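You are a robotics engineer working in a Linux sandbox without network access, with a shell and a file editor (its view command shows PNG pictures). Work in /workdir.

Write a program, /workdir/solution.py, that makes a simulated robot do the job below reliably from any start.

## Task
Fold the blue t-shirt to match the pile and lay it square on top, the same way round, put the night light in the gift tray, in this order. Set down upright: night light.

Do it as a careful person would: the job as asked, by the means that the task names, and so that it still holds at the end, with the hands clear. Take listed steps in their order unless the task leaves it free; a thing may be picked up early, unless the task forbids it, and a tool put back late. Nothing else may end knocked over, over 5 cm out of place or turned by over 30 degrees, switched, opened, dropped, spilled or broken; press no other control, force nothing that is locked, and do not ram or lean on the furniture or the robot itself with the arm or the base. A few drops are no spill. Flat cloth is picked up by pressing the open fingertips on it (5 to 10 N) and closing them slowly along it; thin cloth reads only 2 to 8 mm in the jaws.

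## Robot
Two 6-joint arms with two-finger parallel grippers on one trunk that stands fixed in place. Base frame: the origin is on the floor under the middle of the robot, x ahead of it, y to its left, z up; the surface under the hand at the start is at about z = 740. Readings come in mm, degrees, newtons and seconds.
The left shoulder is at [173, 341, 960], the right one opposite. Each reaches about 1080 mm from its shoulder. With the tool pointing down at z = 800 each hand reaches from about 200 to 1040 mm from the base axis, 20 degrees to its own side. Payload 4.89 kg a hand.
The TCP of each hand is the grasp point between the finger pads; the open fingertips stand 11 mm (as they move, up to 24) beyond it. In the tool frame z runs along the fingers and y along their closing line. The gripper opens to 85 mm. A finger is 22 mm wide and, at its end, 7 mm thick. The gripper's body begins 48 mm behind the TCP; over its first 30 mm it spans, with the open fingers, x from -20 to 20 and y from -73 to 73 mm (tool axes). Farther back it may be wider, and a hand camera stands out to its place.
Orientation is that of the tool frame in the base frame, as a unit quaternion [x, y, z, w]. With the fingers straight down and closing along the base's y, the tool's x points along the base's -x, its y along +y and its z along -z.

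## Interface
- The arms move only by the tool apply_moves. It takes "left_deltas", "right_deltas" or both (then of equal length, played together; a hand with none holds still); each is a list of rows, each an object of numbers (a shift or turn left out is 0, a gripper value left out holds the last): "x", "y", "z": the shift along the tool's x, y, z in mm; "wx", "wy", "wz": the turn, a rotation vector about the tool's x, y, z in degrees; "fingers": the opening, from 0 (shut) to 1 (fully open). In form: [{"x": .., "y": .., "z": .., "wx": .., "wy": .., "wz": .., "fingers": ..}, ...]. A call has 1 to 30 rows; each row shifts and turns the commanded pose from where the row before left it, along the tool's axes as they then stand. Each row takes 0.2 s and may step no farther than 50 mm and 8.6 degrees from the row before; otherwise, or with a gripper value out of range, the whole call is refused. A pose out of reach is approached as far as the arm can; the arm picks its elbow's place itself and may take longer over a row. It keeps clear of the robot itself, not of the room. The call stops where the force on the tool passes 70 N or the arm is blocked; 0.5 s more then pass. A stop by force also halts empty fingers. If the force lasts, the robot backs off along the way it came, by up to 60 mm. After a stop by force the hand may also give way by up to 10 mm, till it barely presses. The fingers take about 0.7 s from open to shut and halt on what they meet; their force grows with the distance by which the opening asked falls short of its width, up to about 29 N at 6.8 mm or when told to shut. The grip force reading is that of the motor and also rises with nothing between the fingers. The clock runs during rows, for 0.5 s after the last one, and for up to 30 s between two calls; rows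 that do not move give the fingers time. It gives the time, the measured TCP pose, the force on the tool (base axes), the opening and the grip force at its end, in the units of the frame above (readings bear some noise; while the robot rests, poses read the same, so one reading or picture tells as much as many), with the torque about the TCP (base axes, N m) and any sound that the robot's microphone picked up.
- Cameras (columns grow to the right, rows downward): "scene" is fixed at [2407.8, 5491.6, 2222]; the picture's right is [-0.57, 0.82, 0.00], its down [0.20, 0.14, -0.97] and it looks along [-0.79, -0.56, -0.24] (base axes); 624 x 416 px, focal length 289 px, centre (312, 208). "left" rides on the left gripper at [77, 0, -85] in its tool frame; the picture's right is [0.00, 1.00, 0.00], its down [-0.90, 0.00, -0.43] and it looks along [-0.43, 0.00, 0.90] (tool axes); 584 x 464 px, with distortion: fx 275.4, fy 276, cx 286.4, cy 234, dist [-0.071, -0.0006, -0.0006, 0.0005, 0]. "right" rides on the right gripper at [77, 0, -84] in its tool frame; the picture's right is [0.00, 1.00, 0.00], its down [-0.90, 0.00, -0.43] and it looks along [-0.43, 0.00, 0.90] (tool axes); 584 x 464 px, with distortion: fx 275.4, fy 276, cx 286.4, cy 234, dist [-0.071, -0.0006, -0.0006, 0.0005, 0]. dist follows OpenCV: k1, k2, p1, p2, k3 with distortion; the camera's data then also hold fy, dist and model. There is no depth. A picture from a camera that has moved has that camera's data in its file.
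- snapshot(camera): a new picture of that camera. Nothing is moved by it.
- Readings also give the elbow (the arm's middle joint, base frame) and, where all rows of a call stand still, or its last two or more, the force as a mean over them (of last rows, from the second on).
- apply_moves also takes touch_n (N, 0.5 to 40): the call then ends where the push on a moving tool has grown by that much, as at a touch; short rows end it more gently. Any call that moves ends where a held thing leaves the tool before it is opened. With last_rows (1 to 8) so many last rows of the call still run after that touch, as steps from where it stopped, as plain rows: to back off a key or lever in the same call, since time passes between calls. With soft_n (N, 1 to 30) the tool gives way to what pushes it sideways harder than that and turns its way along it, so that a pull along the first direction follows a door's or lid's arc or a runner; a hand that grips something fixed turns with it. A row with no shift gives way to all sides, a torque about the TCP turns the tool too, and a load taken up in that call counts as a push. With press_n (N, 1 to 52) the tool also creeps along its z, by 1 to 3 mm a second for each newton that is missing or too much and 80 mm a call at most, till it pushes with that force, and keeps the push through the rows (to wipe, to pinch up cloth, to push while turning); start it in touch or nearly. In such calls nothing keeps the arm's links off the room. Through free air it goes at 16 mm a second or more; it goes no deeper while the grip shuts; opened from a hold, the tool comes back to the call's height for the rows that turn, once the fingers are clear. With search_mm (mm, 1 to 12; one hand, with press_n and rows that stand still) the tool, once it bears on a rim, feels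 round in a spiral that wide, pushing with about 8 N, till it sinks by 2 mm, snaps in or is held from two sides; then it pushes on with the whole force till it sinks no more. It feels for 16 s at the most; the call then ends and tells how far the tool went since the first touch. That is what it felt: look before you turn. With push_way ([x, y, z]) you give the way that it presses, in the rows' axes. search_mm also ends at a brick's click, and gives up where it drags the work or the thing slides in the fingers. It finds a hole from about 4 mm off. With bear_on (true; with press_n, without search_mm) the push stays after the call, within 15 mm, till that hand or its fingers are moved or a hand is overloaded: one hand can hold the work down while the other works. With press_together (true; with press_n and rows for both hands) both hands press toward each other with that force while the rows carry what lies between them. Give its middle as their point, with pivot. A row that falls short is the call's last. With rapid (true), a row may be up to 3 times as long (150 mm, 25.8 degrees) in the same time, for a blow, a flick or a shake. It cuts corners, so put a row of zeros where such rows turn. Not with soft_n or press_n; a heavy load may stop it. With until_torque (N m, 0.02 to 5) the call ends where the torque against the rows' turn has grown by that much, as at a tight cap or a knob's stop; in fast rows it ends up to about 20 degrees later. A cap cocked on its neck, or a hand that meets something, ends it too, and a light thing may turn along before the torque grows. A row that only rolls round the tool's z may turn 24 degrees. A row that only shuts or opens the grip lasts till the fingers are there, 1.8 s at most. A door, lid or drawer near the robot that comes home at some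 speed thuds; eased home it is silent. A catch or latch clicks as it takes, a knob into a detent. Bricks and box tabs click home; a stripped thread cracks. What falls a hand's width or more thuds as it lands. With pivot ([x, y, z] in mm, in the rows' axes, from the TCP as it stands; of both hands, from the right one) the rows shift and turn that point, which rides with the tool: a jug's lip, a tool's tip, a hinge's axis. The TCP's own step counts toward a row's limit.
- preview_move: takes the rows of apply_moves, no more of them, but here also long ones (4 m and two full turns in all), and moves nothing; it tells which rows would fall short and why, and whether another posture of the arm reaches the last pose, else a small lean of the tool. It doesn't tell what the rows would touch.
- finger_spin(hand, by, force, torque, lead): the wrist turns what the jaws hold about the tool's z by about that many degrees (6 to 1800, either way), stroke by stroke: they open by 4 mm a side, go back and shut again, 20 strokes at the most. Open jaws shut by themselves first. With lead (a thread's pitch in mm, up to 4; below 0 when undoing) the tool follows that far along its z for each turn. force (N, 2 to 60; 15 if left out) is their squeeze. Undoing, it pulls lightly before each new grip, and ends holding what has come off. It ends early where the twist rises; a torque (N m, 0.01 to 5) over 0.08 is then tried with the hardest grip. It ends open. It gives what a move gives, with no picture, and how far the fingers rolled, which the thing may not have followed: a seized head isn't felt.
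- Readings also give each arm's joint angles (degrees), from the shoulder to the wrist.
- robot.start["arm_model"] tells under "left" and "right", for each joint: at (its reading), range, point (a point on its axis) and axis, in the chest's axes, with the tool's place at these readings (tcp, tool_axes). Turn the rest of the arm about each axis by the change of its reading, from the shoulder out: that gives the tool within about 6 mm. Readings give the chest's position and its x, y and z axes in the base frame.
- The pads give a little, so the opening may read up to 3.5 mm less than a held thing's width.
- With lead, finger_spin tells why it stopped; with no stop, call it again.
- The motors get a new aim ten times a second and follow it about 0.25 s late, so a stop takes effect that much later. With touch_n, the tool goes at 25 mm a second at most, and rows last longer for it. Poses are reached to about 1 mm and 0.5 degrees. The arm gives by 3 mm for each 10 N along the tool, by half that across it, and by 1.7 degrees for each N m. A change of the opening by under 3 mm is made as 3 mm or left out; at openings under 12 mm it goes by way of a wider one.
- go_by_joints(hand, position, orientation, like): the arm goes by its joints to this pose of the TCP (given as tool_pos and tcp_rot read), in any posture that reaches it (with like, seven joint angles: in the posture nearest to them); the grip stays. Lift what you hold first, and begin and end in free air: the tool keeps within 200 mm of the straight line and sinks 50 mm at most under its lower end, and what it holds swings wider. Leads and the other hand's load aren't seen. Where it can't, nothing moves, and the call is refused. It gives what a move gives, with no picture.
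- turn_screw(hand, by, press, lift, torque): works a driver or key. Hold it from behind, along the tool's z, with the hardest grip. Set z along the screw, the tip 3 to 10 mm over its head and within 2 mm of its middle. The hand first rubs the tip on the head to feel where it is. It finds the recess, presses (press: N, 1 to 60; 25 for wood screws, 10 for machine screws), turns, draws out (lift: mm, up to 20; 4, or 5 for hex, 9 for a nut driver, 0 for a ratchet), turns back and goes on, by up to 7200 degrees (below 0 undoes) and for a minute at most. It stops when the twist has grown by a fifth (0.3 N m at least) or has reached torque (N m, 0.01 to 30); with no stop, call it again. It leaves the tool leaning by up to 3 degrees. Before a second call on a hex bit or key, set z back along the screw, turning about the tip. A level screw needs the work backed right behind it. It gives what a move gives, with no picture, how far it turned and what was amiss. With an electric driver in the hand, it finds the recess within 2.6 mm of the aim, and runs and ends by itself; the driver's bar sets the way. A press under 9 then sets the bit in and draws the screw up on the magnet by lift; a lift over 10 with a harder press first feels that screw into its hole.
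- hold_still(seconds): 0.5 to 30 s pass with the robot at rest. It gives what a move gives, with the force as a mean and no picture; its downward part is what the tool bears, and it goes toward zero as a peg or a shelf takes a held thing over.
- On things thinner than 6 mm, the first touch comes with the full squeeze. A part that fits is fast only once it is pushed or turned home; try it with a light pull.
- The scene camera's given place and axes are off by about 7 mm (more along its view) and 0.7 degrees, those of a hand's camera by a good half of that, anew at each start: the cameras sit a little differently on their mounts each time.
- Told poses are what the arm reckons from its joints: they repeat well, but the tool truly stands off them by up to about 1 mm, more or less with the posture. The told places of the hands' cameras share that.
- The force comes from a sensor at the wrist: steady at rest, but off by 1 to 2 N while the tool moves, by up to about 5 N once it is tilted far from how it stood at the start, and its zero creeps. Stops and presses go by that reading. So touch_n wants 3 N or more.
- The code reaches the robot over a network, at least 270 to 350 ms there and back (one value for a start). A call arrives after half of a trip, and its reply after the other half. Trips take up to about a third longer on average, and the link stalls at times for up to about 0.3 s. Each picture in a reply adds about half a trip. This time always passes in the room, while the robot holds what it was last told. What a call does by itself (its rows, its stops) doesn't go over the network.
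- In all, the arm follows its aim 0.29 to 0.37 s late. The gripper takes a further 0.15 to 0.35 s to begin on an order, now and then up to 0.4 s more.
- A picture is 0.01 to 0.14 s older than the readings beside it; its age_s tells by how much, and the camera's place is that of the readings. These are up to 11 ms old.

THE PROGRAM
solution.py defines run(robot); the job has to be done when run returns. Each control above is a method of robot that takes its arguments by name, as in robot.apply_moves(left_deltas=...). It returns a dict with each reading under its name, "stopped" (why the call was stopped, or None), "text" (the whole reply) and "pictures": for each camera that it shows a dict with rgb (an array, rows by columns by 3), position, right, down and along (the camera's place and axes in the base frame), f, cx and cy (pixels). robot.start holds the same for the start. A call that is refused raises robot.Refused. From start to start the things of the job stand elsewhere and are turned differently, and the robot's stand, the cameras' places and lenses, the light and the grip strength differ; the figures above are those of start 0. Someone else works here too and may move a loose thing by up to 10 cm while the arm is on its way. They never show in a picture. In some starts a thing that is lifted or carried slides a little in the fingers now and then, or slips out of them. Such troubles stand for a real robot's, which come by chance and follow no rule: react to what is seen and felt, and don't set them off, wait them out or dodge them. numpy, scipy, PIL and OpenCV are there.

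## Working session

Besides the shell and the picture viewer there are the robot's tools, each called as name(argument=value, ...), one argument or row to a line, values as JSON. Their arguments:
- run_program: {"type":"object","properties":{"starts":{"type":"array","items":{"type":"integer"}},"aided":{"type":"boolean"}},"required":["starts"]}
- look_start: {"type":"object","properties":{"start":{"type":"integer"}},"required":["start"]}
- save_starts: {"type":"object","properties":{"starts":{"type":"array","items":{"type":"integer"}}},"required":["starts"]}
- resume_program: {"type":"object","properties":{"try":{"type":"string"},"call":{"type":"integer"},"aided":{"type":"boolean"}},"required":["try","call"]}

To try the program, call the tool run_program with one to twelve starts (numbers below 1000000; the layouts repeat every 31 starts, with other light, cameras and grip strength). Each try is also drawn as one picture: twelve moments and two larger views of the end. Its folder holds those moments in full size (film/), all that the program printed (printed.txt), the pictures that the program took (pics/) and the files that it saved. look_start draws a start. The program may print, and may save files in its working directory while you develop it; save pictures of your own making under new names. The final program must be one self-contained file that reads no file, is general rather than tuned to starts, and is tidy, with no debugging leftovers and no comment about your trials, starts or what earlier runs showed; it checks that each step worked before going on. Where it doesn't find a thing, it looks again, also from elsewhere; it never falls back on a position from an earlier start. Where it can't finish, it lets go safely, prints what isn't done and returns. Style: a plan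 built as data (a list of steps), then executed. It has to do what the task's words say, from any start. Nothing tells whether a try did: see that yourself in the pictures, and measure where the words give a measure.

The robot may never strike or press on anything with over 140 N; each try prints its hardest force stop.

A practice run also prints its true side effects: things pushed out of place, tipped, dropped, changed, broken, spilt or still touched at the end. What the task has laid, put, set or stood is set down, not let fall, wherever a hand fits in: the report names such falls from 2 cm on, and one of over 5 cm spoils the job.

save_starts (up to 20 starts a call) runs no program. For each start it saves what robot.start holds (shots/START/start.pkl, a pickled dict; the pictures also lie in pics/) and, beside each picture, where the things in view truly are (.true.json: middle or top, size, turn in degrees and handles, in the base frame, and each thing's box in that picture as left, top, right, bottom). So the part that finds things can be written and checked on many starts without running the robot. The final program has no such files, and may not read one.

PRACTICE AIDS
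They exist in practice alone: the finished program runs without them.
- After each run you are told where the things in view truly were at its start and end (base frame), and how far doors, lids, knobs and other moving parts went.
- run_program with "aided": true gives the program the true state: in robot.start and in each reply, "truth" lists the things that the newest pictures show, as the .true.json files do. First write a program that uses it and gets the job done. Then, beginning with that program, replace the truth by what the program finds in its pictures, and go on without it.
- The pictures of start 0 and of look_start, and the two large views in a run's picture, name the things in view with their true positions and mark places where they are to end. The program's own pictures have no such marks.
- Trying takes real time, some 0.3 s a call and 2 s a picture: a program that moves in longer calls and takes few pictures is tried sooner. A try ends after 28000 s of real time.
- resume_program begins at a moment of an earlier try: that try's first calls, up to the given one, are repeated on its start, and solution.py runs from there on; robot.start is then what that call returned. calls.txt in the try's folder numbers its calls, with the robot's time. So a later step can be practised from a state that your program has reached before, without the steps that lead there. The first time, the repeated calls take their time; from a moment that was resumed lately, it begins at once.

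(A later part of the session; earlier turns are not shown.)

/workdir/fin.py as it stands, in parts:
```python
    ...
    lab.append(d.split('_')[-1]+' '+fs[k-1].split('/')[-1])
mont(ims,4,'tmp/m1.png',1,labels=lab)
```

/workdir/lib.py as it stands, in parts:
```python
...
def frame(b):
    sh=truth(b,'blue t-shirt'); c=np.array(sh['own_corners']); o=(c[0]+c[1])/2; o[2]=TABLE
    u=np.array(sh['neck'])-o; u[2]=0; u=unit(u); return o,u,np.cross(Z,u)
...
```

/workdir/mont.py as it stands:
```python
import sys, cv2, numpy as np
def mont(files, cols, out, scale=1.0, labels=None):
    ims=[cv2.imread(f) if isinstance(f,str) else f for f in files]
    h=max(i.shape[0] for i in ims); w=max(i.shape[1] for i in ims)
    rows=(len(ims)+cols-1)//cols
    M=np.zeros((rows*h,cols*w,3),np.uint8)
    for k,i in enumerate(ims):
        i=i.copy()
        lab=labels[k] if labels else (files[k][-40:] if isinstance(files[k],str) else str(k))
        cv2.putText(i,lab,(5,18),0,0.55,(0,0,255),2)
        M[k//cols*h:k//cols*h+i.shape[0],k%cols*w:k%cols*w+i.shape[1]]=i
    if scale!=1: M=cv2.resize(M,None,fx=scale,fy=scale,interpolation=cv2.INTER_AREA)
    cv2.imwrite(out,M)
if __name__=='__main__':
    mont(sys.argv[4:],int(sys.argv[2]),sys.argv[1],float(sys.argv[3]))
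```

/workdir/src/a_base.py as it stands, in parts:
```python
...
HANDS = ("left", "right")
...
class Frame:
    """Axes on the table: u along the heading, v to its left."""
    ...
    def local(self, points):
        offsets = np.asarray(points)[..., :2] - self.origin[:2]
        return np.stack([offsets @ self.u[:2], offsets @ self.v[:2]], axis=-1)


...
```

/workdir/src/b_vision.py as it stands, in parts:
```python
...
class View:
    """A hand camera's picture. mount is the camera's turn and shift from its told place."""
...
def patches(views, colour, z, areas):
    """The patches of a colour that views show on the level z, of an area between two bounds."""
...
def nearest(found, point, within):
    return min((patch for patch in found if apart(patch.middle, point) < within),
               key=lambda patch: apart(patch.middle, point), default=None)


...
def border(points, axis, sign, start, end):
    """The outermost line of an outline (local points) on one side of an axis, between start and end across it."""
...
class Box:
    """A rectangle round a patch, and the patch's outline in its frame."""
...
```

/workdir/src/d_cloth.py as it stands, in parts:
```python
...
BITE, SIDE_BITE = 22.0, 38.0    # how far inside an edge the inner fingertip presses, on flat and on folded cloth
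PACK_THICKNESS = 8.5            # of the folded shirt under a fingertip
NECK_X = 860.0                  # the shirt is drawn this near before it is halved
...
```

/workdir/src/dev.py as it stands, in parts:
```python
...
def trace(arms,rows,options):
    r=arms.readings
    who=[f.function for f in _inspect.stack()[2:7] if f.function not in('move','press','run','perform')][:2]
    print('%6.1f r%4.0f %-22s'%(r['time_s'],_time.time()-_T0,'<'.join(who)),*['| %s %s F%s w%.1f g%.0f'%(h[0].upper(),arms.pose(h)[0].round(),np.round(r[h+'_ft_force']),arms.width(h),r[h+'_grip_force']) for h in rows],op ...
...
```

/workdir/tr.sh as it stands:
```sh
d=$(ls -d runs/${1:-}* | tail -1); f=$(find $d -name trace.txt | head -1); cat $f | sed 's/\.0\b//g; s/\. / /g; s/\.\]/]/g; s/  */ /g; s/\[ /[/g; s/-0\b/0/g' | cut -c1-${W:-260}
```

```bash
cd /workdir; cat > offl.py <<'E'
import json,re,glob,sys
src=''.join(open('src/'+f).read() for f in ('a_base.py','b_vision.py','c_job.py','d_cloth.py','e_light.py')); exec(src)
def trace_text(t): pass
def trace_truth(j): pass
np.set_printoptions(precision=1,suppress=True,linewidth=200,legacy='1.25')
def mounts_of(d):
    l=[l for l in open(d+'/trace.txt') if 'mounts' in l][-1]
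    a=re.findall(r'\[([^\]]*)\]',l); return {h:np.array([float(x) for x in s.split(',')]) for h,s in zip(HANDS,a)}
def load(f,M):
    j=json.load(open(f[:-4]+'.json')); j['rgb']=cv2.imread(f)[...,::-1]; h='left' if 'left' in f.split('/')[-1] else 'right'
    return View(h,j,M[h])
def pile_of(d):
    l=[l for l in open(d+'/trace.txt') if 'pile Box' in l][-1]; n=[float(x) for x in re.findall(r'-?\d+\.?\d*',l)]
    return Box(Frame(np.array(n[:3]),n[3]),n[4],n[5])
def pics(d): 
    fs=[f for f in sorted(glob.glob(d+'/pics/*.png')) if 'scene' not in f]; return fs,[json.load(open(f[:-4]+'.json')) for f in fs]
def check_pic(d):
    fs,J=pics(d); k=[k for k,j in enumerate(J) if j['along'][1]<-0.8 and j['position'][2]<930 and abs(j['along'][0])<.05 and 'right' in fs[k]]
    return (fs,k[-1]-1) if k else (fs,None)
E
cat > t8.py <<'E'
exec(open('offl.py').read())
from mont import mont
ims=[]
for d in sorted(glob.glob('runs/026*')):
    fs,k=check_pic(d)
    if k is None: continue
    M=mounts_of(d); pile=pile_of(d); V=[load(f,M) for f in fs[k-2:k]]; top=pile.frame.origin[2]
    out=[]
    for vs in (V,V[1:]):
        patch=nearest(patches(vs,blueness,top-14,(10e3,np.inf)),pile.frame.origin,300)
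        P=pile.frame.local(patch.outline); P=P[np.abs(P[:,1])<220]; end=P[:,0].max()
        s=[border(P,1,side,end-100,end-50) for side in (1,-1)]
        out.append((round(end-pile.length/2),np.round(np.mean(s)),np.round(s[0]-s[1])))
        im=np.zeros((500,500,3),'u1'); cv2.polylines(im,[(pile.frame.local(patch.outline)*.8+250).astype('i4')],1,(255,255,255)); cv2.rectangle(im,(154,164),(346,336),(0,0,255)); ims.append(im)
    print(d[-7:],out)
mont(ims[:12],6,'tmp/m1.png',.6)
E
python3 t8.py
```

```text
_start0 [(5, -0.0, 224.0), (4, 1.0, 221.0)]
_start1 [(3, -1.0, 220.0), (3, -0.0, 219.0)]
start10 [(4, -0.0, 222.0), (5, 1.0, 220.0)]
start11 [(4, 1.0, 221.0), (3, 2.0, 219.0)]
start13 [(4, -3.0, 229.0), (4, 2.0, 220.0)]
start14 [(6, 1.0, 222.0), (6, 2.0, 221.0)]
_start2 [(3, -1.0, 222.0), (4, 0.0, 220.0)]
_start4 [(2, -1.0, 222.0), (3, -0.0, 220.0)]
_start5 [(3, 0.0, 222.0), (5, 1.0, 220.0)]
_start6 [(4, -0.0, 222.0), (3, 1.0, 219.0)]
_start9 [(3, 0.0, 219.0), (3, 1.0, 218.0)]
```

View /workdir/tmp/m1.png

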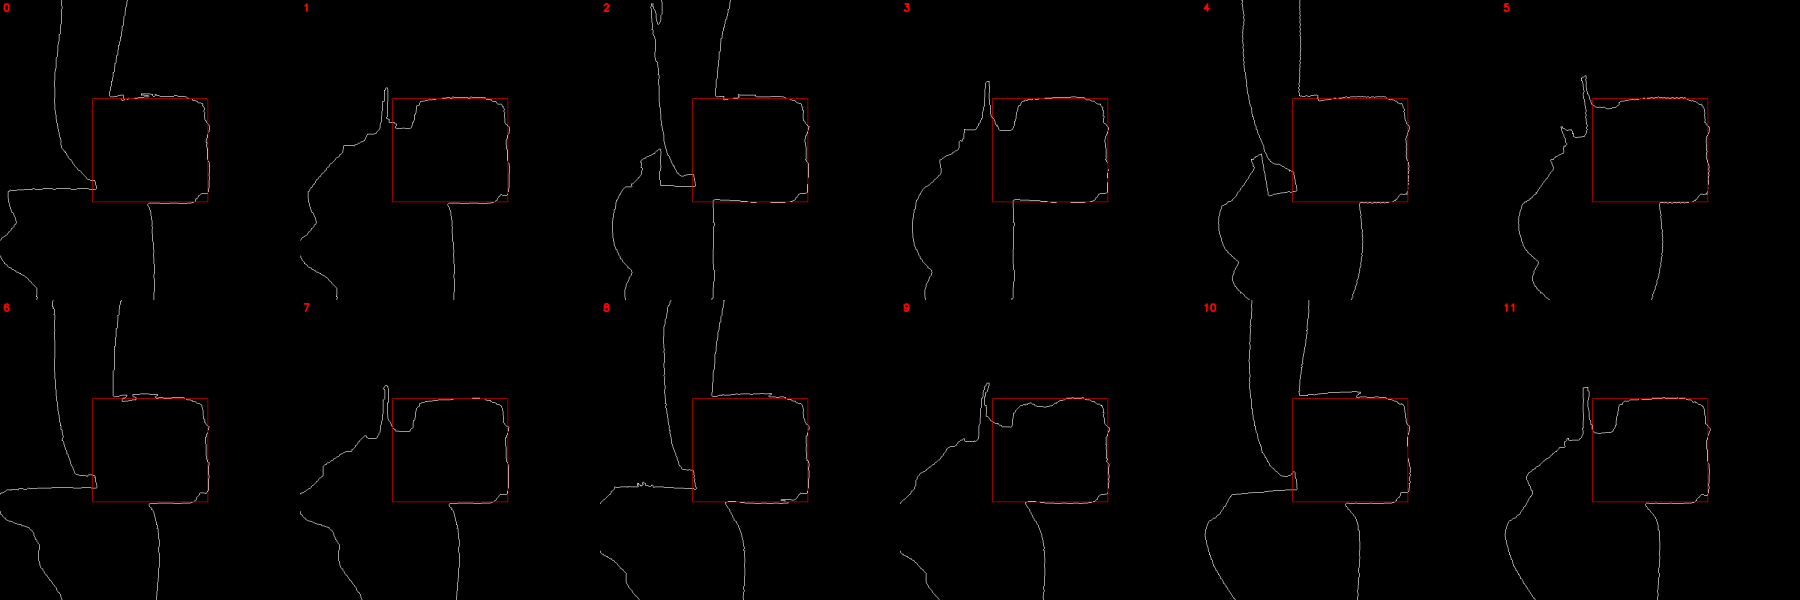

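```bash
cd /workdir; for s in 0 1 2 4 5 6 9 10 11 13 14; do echo "== $s: $(bash tr.sh 026_start$s/ | grep -E '^ (side at|shirt \(|shoulder|folded shirt)' | head -5| sed 's/heading=//; s/folded shirt/P/;s/ 74[0-9] *\]//;s/ 754 *\]//' | tr -d '\n')"; done; python3 - <<'E'
exec(open('offl.py').read())
from mont import mont
ims=[];lab=[]
for s in (0,5,10,14):
    d=f'runs/026_start{s}'; fs,k=check_pic(d)
    for j in (-19,-14,-13,-8):
        ims.append(fs[k+j]); lab.append(fs[k+j][9:])
mont(ims,4,'tmp/m1.png',.8,labels=lab)
E
```

```text
== 0:  side at [-107, -105, -103, -100, -100] side at [111, 108, 105, 105, 102] shirt ([711.9, 83.6,), 0.6) 497 x 213 fill 0.92 shoulder edges [-10, 23] P ([742.1, 69.3,), 1.2) 242 x 214 fill 0.95
== 1:  side at [-105, -105, -101, -99, -99] side at [105, 105, 105, 106, 105] shirt ([771.3, -45 ,), 2.1) 495 x 207 fill 0.93 shoulder edges [7, 5] P ([746.8, -49.7,), 2.2) 248 x 211 fill 0.93
== 2:  side at [-107, -105, -104, -102, -103] side at [105, 105, 105, 105, 104] shirt ([666.1, 33.4,), 1.9) 496 x 205 fill 0.95 shoulder edges [13, 5] P ([747.2, 41.7,), 3.7) 243 x 206 fill 0.95
== 4:  side at [-108, -104, -101, -99, -98] side at [108, 107, 106, 104, 103] shirt ([716.7, 33.7,), 2.6) 500 x 205 fill 0.92 shoulder edges [8, -1] P ([746.5, 40.6,), 3.6) 247 x 206 fill 0.93
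== 5:  side at [-104, -103, -102, -99, -99] side at [112, 107, 102, 101, 102] shirt ([793 , -102.6,), -2.8) 493 x 211 fill 0.92 shoulder edges [-6, 20] P ([741.5, -112.8,), -3.3) 244 x 215 fill 0.92
== 6:  side at [-105, -105, -101, -99, -99] side at [106, 106, 104, 103, 101] shirt ([706.2, -108.6,), -1.1) 497 x 205 fill 0.93 shoulder edges [2, 6] P ([743.8, -113.1,), 0.5) 241 x 206 fill 0.95
== 9:  side at [-111, -107, -103, -99, -97] side at [106, 106, 105, 102, 100] shirt ([695.4, 53.7,), 2.3) 497 x 206 fill 0.92 shoulder edges [11, -5] P ([744.8, 61.2,), 2.9) 244 x 210 fill 0.94
== 10:  side at [-109, -107, -102, -98, -97] side at [107, 107, 106, 106, 105] shirt ([710.8, -71.8,), 2.9) 498 x 206 fill 0.93 shoulder edges [4, 6] P ([740.7, -71.7,), 2.5) 241 x 212 fill 0.95
== 11:  side at [-106, -103, -99, -96, -95] side at [108, 107, 106, 105, 103] shirt ([670.1, -1.6,), 5.6) 496 x 205 fill 0.92 shoulder edges [2, 3] P ([747 , 3.9,), 5.1) 239 x 209 fill 0.93
== 13:  side at [-108, -107, -104, -100, -100] side at [108, 106, 105, 105, 104] shirt ([714.4, -17.8,), 4.6) 495 x 211 fill 0.92 shoulder edges [19, -8] P ([741.1, -3.7,), 5.8) 241 x 212 fill 0.94
== 14:  side at [-108, -106, -104, -100, -100] side at [104, 102, 98, 98, 97] shirt ([728.6, 4.4,), 5.7) 496 x 205 fill 0.92 shoulder edges [-9, 15] P ([750.4, -4.2,), 6.1) 247 x 211 fill 0.92
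```

View /workdir/tmp/m1.png

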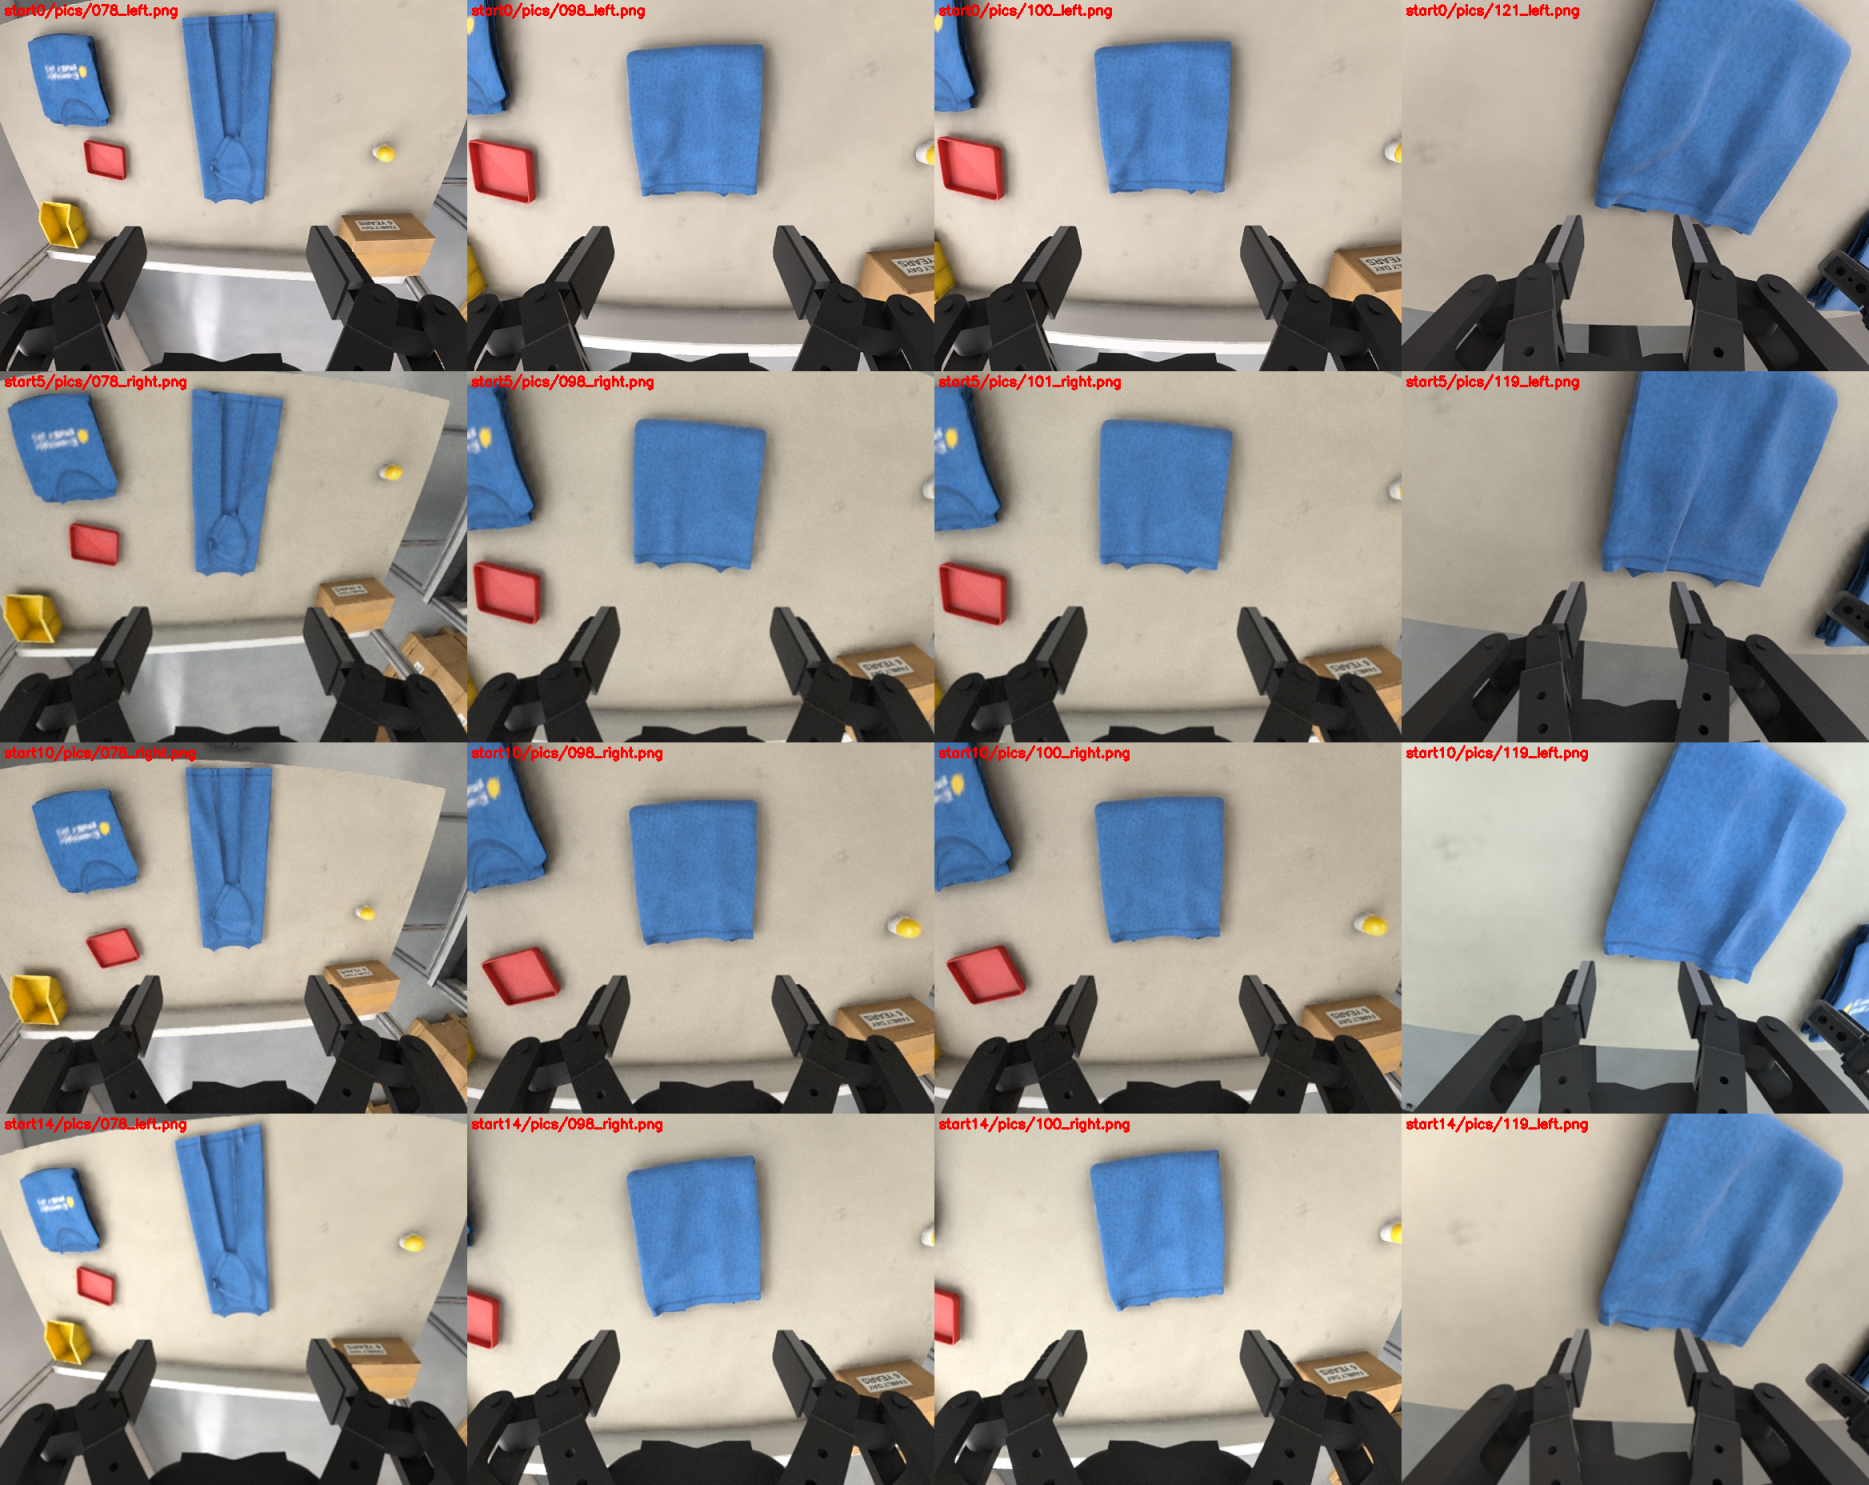

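```bash
cd /workdir; ls; wc -l src/*; cat build.sh; cat src/a_base.py
```

```text
__pycache__
build.sh
dry.py
dry2.py
e1.py
e2.py
e3.py
e4.py
e5.py
e6.py
e7.py
ends.py
ev.py
fin.py
last.sh
lastpics.py
lib.py
mont.py
off.py
offl.py
pick.py
pics
runs
shots
show.py
solution.py
src
start0
t1.py
t2.py
t3.py
t4.py
t5.py
t6.py
t7.py
t8.py
tab.py
tmp
tr.sh
viz.py
x1.py
x2.py
x3.py
x4.py
x5.py
x6.py
x7.py
x8.py
zoom.py
  284 src/a_base.py
  236 src/b_vision.py
  149 src/c_job.py
  312 src/d_cloth.py
   43 src/dev.py
  234 src/e_light.py
    3 src/t_survey.py
 1261 total
cd /workdir; cat src/a_base.py src/b_vision.py src/c_job.py src/d_cloth.py src/e_light.py src/dev.py $1 > solution.py; python3 -m py_compile solution.py
"""Fold the t-shirt onto its pile, then stand the night light in the gift tray.

Lengths are in mm, angles in degrees, places in the base frame. A hand's place is that of its shut
fingertips. Everything is measured with the two hand cameras.
"""
from dataclasses import dataclass

import cv2
import numpy as np
from scipy.optimize import least_squares
from scipy.spatial import cKDTree
from scipy.spatial.transform import Rotation

HANDS = ("left", "right")
SIDE = {"left": 1, "right": -1}
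OTHER = {"left": "right", "right": "left"}
UP = np.array([0.0, 0.0, 1.0])


class Trouble(Exception):
    """A step did not go as it should."""


class Slip(Trouble):
    """A hand lost what it held."""


# ---------------------------------------------------------------- geometry

def unit(vector):
    return vector / np.linalg.norm(vector)


def heading(vector):
    return np.degrees(np.arctan2(vector[1], vector[0]))


def toward(angle):
    return np.array([np.cos(np.radians(angle)), np.sin(np.radians(angle)), 0.0])


def wrap(angle, period=360.0):
    return (angle + period / 2) % period - period / 2


def at_height(point, z):
    return np.array([point[0], point[1], z])


def apart(a, b):
    """Distance on the table."""
    return np.hypot(a[0] - b[0], a[1] - b[1])


def pointing_down(yaw):
    """Tool orientation with the fingers down, closing across the direction yaw."""
    return Rotation.from_euler("z", yaw, degrees=True) * Rotation.from_quat([0, 1, 0, 0])


def leaned(rotation, lean, direction):
    """The orientation with the fingertips swung toward a direction."""
    return Rotation.from_rotvec(toward(direction - 90) * lean, degrees=True) * rotation


@dataclass
class Frame:
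    """Axes on the table: u along the heading, v to its left."""
    origin: np.ndarray
    heading: float

    @property
    def u(self):
        return toward(self.heading)

    @property
    def v(self):
        return toward(self.heading + 90)

    def point(self, u, v, up=0.0):
        return self.origin + u * self.u + v * self.v + up * UP

    def local(self, points):
        offsets = np.asarray(points)[..., :2] - self.origin[:2]
        return np.stack([offsets @ self.u[:2], offsets @ self.v[:2]], axis=-1)


# ---------------------------------------------------------------- the arms

TIP = 23.0                      # TCP to shut fingertips
JAWS = 85.0
UPPER_ARM, FOREARM, WRIST_ASIDE, WRIST_LINK, WRIST_TO_TIP = 425.0, 392.0, 134.0, 100.0, 242.0 + TIP
SHOULDER = {hand: np.array([60.0, 420.0 * SIDE[hand], 960.0]) for hand in HANDS}
EASY_STRETCH, FULL_STRETCH = 790.0, 810.0
LEANS = np.arange(0.0, 76.0)
PARKED = {hand: (np.array([480.0, 430.0 * SIDE[hand], 1020.0]), pointing_down(0)) for hand in HANDS}


def wrist(hand, tip, along):
    """The three wrist joints for a tool (or several) that points along the given way."""
    third = tip - along * WRIST_TO_TIP
    x, y = (third - SHOULDER[hand]).T[:2]
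    bearing = np.arctan2(y, x) + SIDE[hand] * np.arcsin(WRIST_ASIDE / np.maximum(np.hypot(x, y), WRIST_ASIDE))
    ahead = np.stack([np.cos(bearing), np.sin(bearing), 0 * bearing], axis=-1)
    link = UP * np.sum(along * ahead, axis=-1, keepdims=True) - ahead * along[..., 2:]
    second = third - WRIST_LINK * link / np.linalg.norm(link, axis=-1, keepdims=True)
    return second + WRIST_ASIDE * SIDE[hand] * np.cross(UP, ahead), second, third


def stretch(hand, tip, along):
    """How far the arm has to stretch from its shoulder to its wrist."""
    return np.linalg.norm(wrist(hand, tip, along)[0] - SHOULDER[hand], axis=-1)


def least_lean(hand, tip, rotation, direction):
    """The least lean toward a direction that brings a place within easy reach, and the stretch then."""
    swings = Rotation.from_rotvec(np.outer(LEANS, toward(direction - 90)), degrees=True)
    stretches = stretch(hand, tip, swings.apply(rotation.apply(UP)))
    best = np.argmin(np.maximum(stretches, EASY_STRETCH))
    return LEANS[best], stretches[best]


def within_reach(hand, tip, rotation, direction=None):
    direction = heading(tip - SHOULDER[hand]) if direction is None else direction
    return leaned(rotation, least_lean(hand, tip, rotation, direction)[0], direction)


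def reachable(hand, tip, rotation, limit=FULL_STRETCH):
    return least_lean(hand, tip, rotation, heading(tip - SHOULDER[hand]))[1] <= limit


def arm_balls(hand, tip, rotation):
    """Centres and radii of balls that cover arm, wrist, gripper and camera."""
    x, y, z = rotation.as_matrix().T
    first, second, third = wrist(hand, tip, z)
    span = np.linalg.norm(first - SHOULDER[hand])
    line = (first - SHOULDER[hand]) / span
    foot = min((span ** 2 + UPPER_ARM ** 2 - FOREARM ** 2) / (2 * span), UPPER_ARM)
    elbow = SHOULDER[hand] + line * foot + unit(UP - line * line[2]) * np.sqrt(UPPER_ARM ** 2 - foot ** 2)
    aside = (second - first) * 1.1
    parts = [(SHOULDER[hand] + aside, elbow + aside, 60), (elbow, first, 48), (first, second, 46), (second, third, 46), (third - 20 * z, tip - 110 * z, 46),
             (tip - 80 * z - 50 * y, tip - 80 * z + 50 * y, 24), (tip - 10 * z, tip - 60 * z, 26),
             (tip - 115 * z, tip - 115 * z + 80 * x, 28)]
    return np.concatenate([np.linspace(a, b, 9) for a, b, _ in parts]), np.repeat([r for _, _, r in parts], 9)


def gap_between_arms(poses):
    (left, left_radii), (right, right_radii) = (arm_balls(hand, *poses[hand]) for hand in HANDS)
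    return np.min(np.linalg.norm(left[:, None] - right, axis=2) - left_radii[:, None] - right_radii)


def blend(start, end, share):
    turn = (start[1].inv() * end[1]).as_rotvec()
    return start[0] + (end[0] - start[0]) * share, start[1] * Rotation.from_rotvec(turn * share)


def divide(start, end, step, turn):
    """Even steps that take the hands in end there together."""
    count = max(max(np.linalg.norm(end[hand][0] - start[hand][0]) / step,
                    np.degrees((start[hand][1].inv() * end[hand][1]).magnitude()) / turn) for hand in end)
    count = max(int(np.ceil(count - 1e-6)), 1)
    return [{hand: blend(start[hand], end[hand], (k + 1) / count) for hand in end} for k in range(count)]


def row_between(start, end):
    shift = end[0] - end[1].apply(UP * TIP) - start[0] + start[1].apply(UP * TIP)
    values = [*start[1].inv().apply(shift), *(start[1].inv() * end[1]).as_rotvec(degrees=True)]
    return dict(zip(("x", "y", "z", "wx", "wy", "wz"), map(float, values)))


class Arms:
    """Moves the hands through fingertip poses, within reach and clear of each other."""

    def __init__(self, robot):
        self.robot = robot
        self.readings = dict(robot.start)
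        self.pressed_in = dict.fromkeys(HANDS, 0.0)
        self.holding = set()

    def pose(self, hand):
        rotation = Rotation.from_quat(self.readings[hand + "_tcp_rot"])
        return np.array(self.readings[hand + "_tool_pos"]) + rotation.apply(UP * TIP), rotation

    def width(self, hand):
        return self.readings[hand + "_grip_width"]

    def play(self, rows, **options):
        """Plays rows ({hand: rows}); tells why they were stopped, if they were."""
        for first in range(0, len(next(iter(rows.values()))), 30):
            part = {hand + "_deltas": own[first:first + 30] for hand, own in rows.items()}
            try:
                reply = self.robot.apply_moves(**part, **options)
            except self.robot.Refused as refusal:
                raise Trouble(f"a move was refused: {refusal}") from refusal
            self.readings.update(reply)
            trace(self, rows, options)  #DEV
            if reply["stopped"]:
                return reply["stopped"]
        return None

    def route(self, ways, step):
        """The rows for ways ({hand: poses}) and the poses in which they end."""
        poses = {hand: self.pose(hand) for hand in HANDS}
        poses = {hand: (tip - UP * self.pressed_in[hand], rotation) for hand, (tip, rotation) in poses.items()}
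        aims, rows = dict(poses), {hand: [] for hand in ways}
        for goals in zip(*ways.values()):
            for aims in divide(aims, dict(zip(ways, goals)), step, 7.5):
                leaning = {hand: (tip, within_reach(hand, tip, rotation)) for hand, (tip, rotation) in aims.items()}
                for following in divide(poses, leaning, step + 1, 8.4):
                    for hand, (tip, rotation) in following.items():
                        if stretch(hand, tip, rotation.apply(UP)) > FULL_STRETCH:
                            raise Trouble(f"the way is out of the {hand} hand's reach")
                        rows[hand].append(row_between(poses[hand], (tip, rotation)))
                    before = gap_between_arms(poses)
                    poses.update(following)
                    if gap_between_arms(poses) < min(22, before):
                        raise Trouble("the arms would meet")
        return rows, poses

    def move(self, ways, step=45.0, opening=None, **options):
        """Takes the hands along ways ({hand: poses}). With touch_n, tells whether a touch ended the move."""
        rows, ends = self.route(ways, step)
        for hand in ways:
            self.pressed_in[hand] = 0.0
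            if opening is not None:
                rows[hand][0]["fingers"] = opening / JAWS
        stopped = self.play(rows, **options)
        lost = {hand for hand in self.holding if self.width(hand) < 0.7}
        if lost:
            self.holding -= lost
            raise Slip(f"the {' and '.join(sorted(lost))} hand lost its hold")
        if stopped and "left the tool" in stopped and not self.holding:
            return self.move({hand: way[-1:] for hand, way in ways.items()}, step, **options)
        if stopped and "touch_n" in options:
            return True
        if stopped:
            raise Trouble(stopped)
        if any(np.linalg.norm(self.pose(hand)[0] - ends[hand][0]) > 12 for hand in ways):
            raise Trouble("a hand fell short of its aim")
        return False

    def shift(self, shifts, **options):
        """Moves the hands by {hand: shift}."""
        poses = {hand: self.pose(hand) for hand in shifts}
        return self.move({hand: [(tip + shifts[hand], rotation)] for hand, (tip, rotation) in poses.items()}, **options)

    def bear_down(self, force):
        """Lowers both hands in small steps till each bears on what is under it with that force."""
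        def pushes():
            self.play({hand: [{}] * 2 for hand in HANDS})
            return np.array([self.readings[hand + "_ft_force"][2] for hand in HANDS])

        free, missing = pushes(), np.full(2, force)
        for _ in range(12):
            self.shift(dict(zip(HANDS, np.outer(missing, -UP) * 0.55)))
            missing = force - pushes() + free
            if np.abs(missing).max() < 0.8:
                return
        raise Trouble("the hands find nothing firm to bear on")

    def set_jaws(self, hands, opening):
        if opening > 0:
            self.holding -= set(hands)
        self.play({hand: [{"fingers": opening / JAWS}] for hand in hands})

    def press(self, rows, force):
        """Plays rows while the fingertips press on what is under them."""
        stopped = self.play(rows, press_n=force)
        self.pressed_in.update(dict.fromkeys(rows, 0.3 * force))
        if stopped:
            raise Trouble(stopped)

    def rise(self, hands, z):
        """Lifts the hands straight up to a height, unless they are higher."""
        poses = {hand: self.pose(hand) for hand in hands}
        low = {hand: [(at_height(tip, z), rotation)] for hand, (tip, rotation) in poses.items() if tip[2] < z - 5}
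        if low:
            self.move(low)

    def park(self, hands=HANDS):
        away = {hand: [PARKED[hand]] for hand in hands
                if np.linalg.norm(self.pose(hand)[0] - PARKED[hand][0]) > 10}
        if away:
            self.move(away, opening=JAWS)
```

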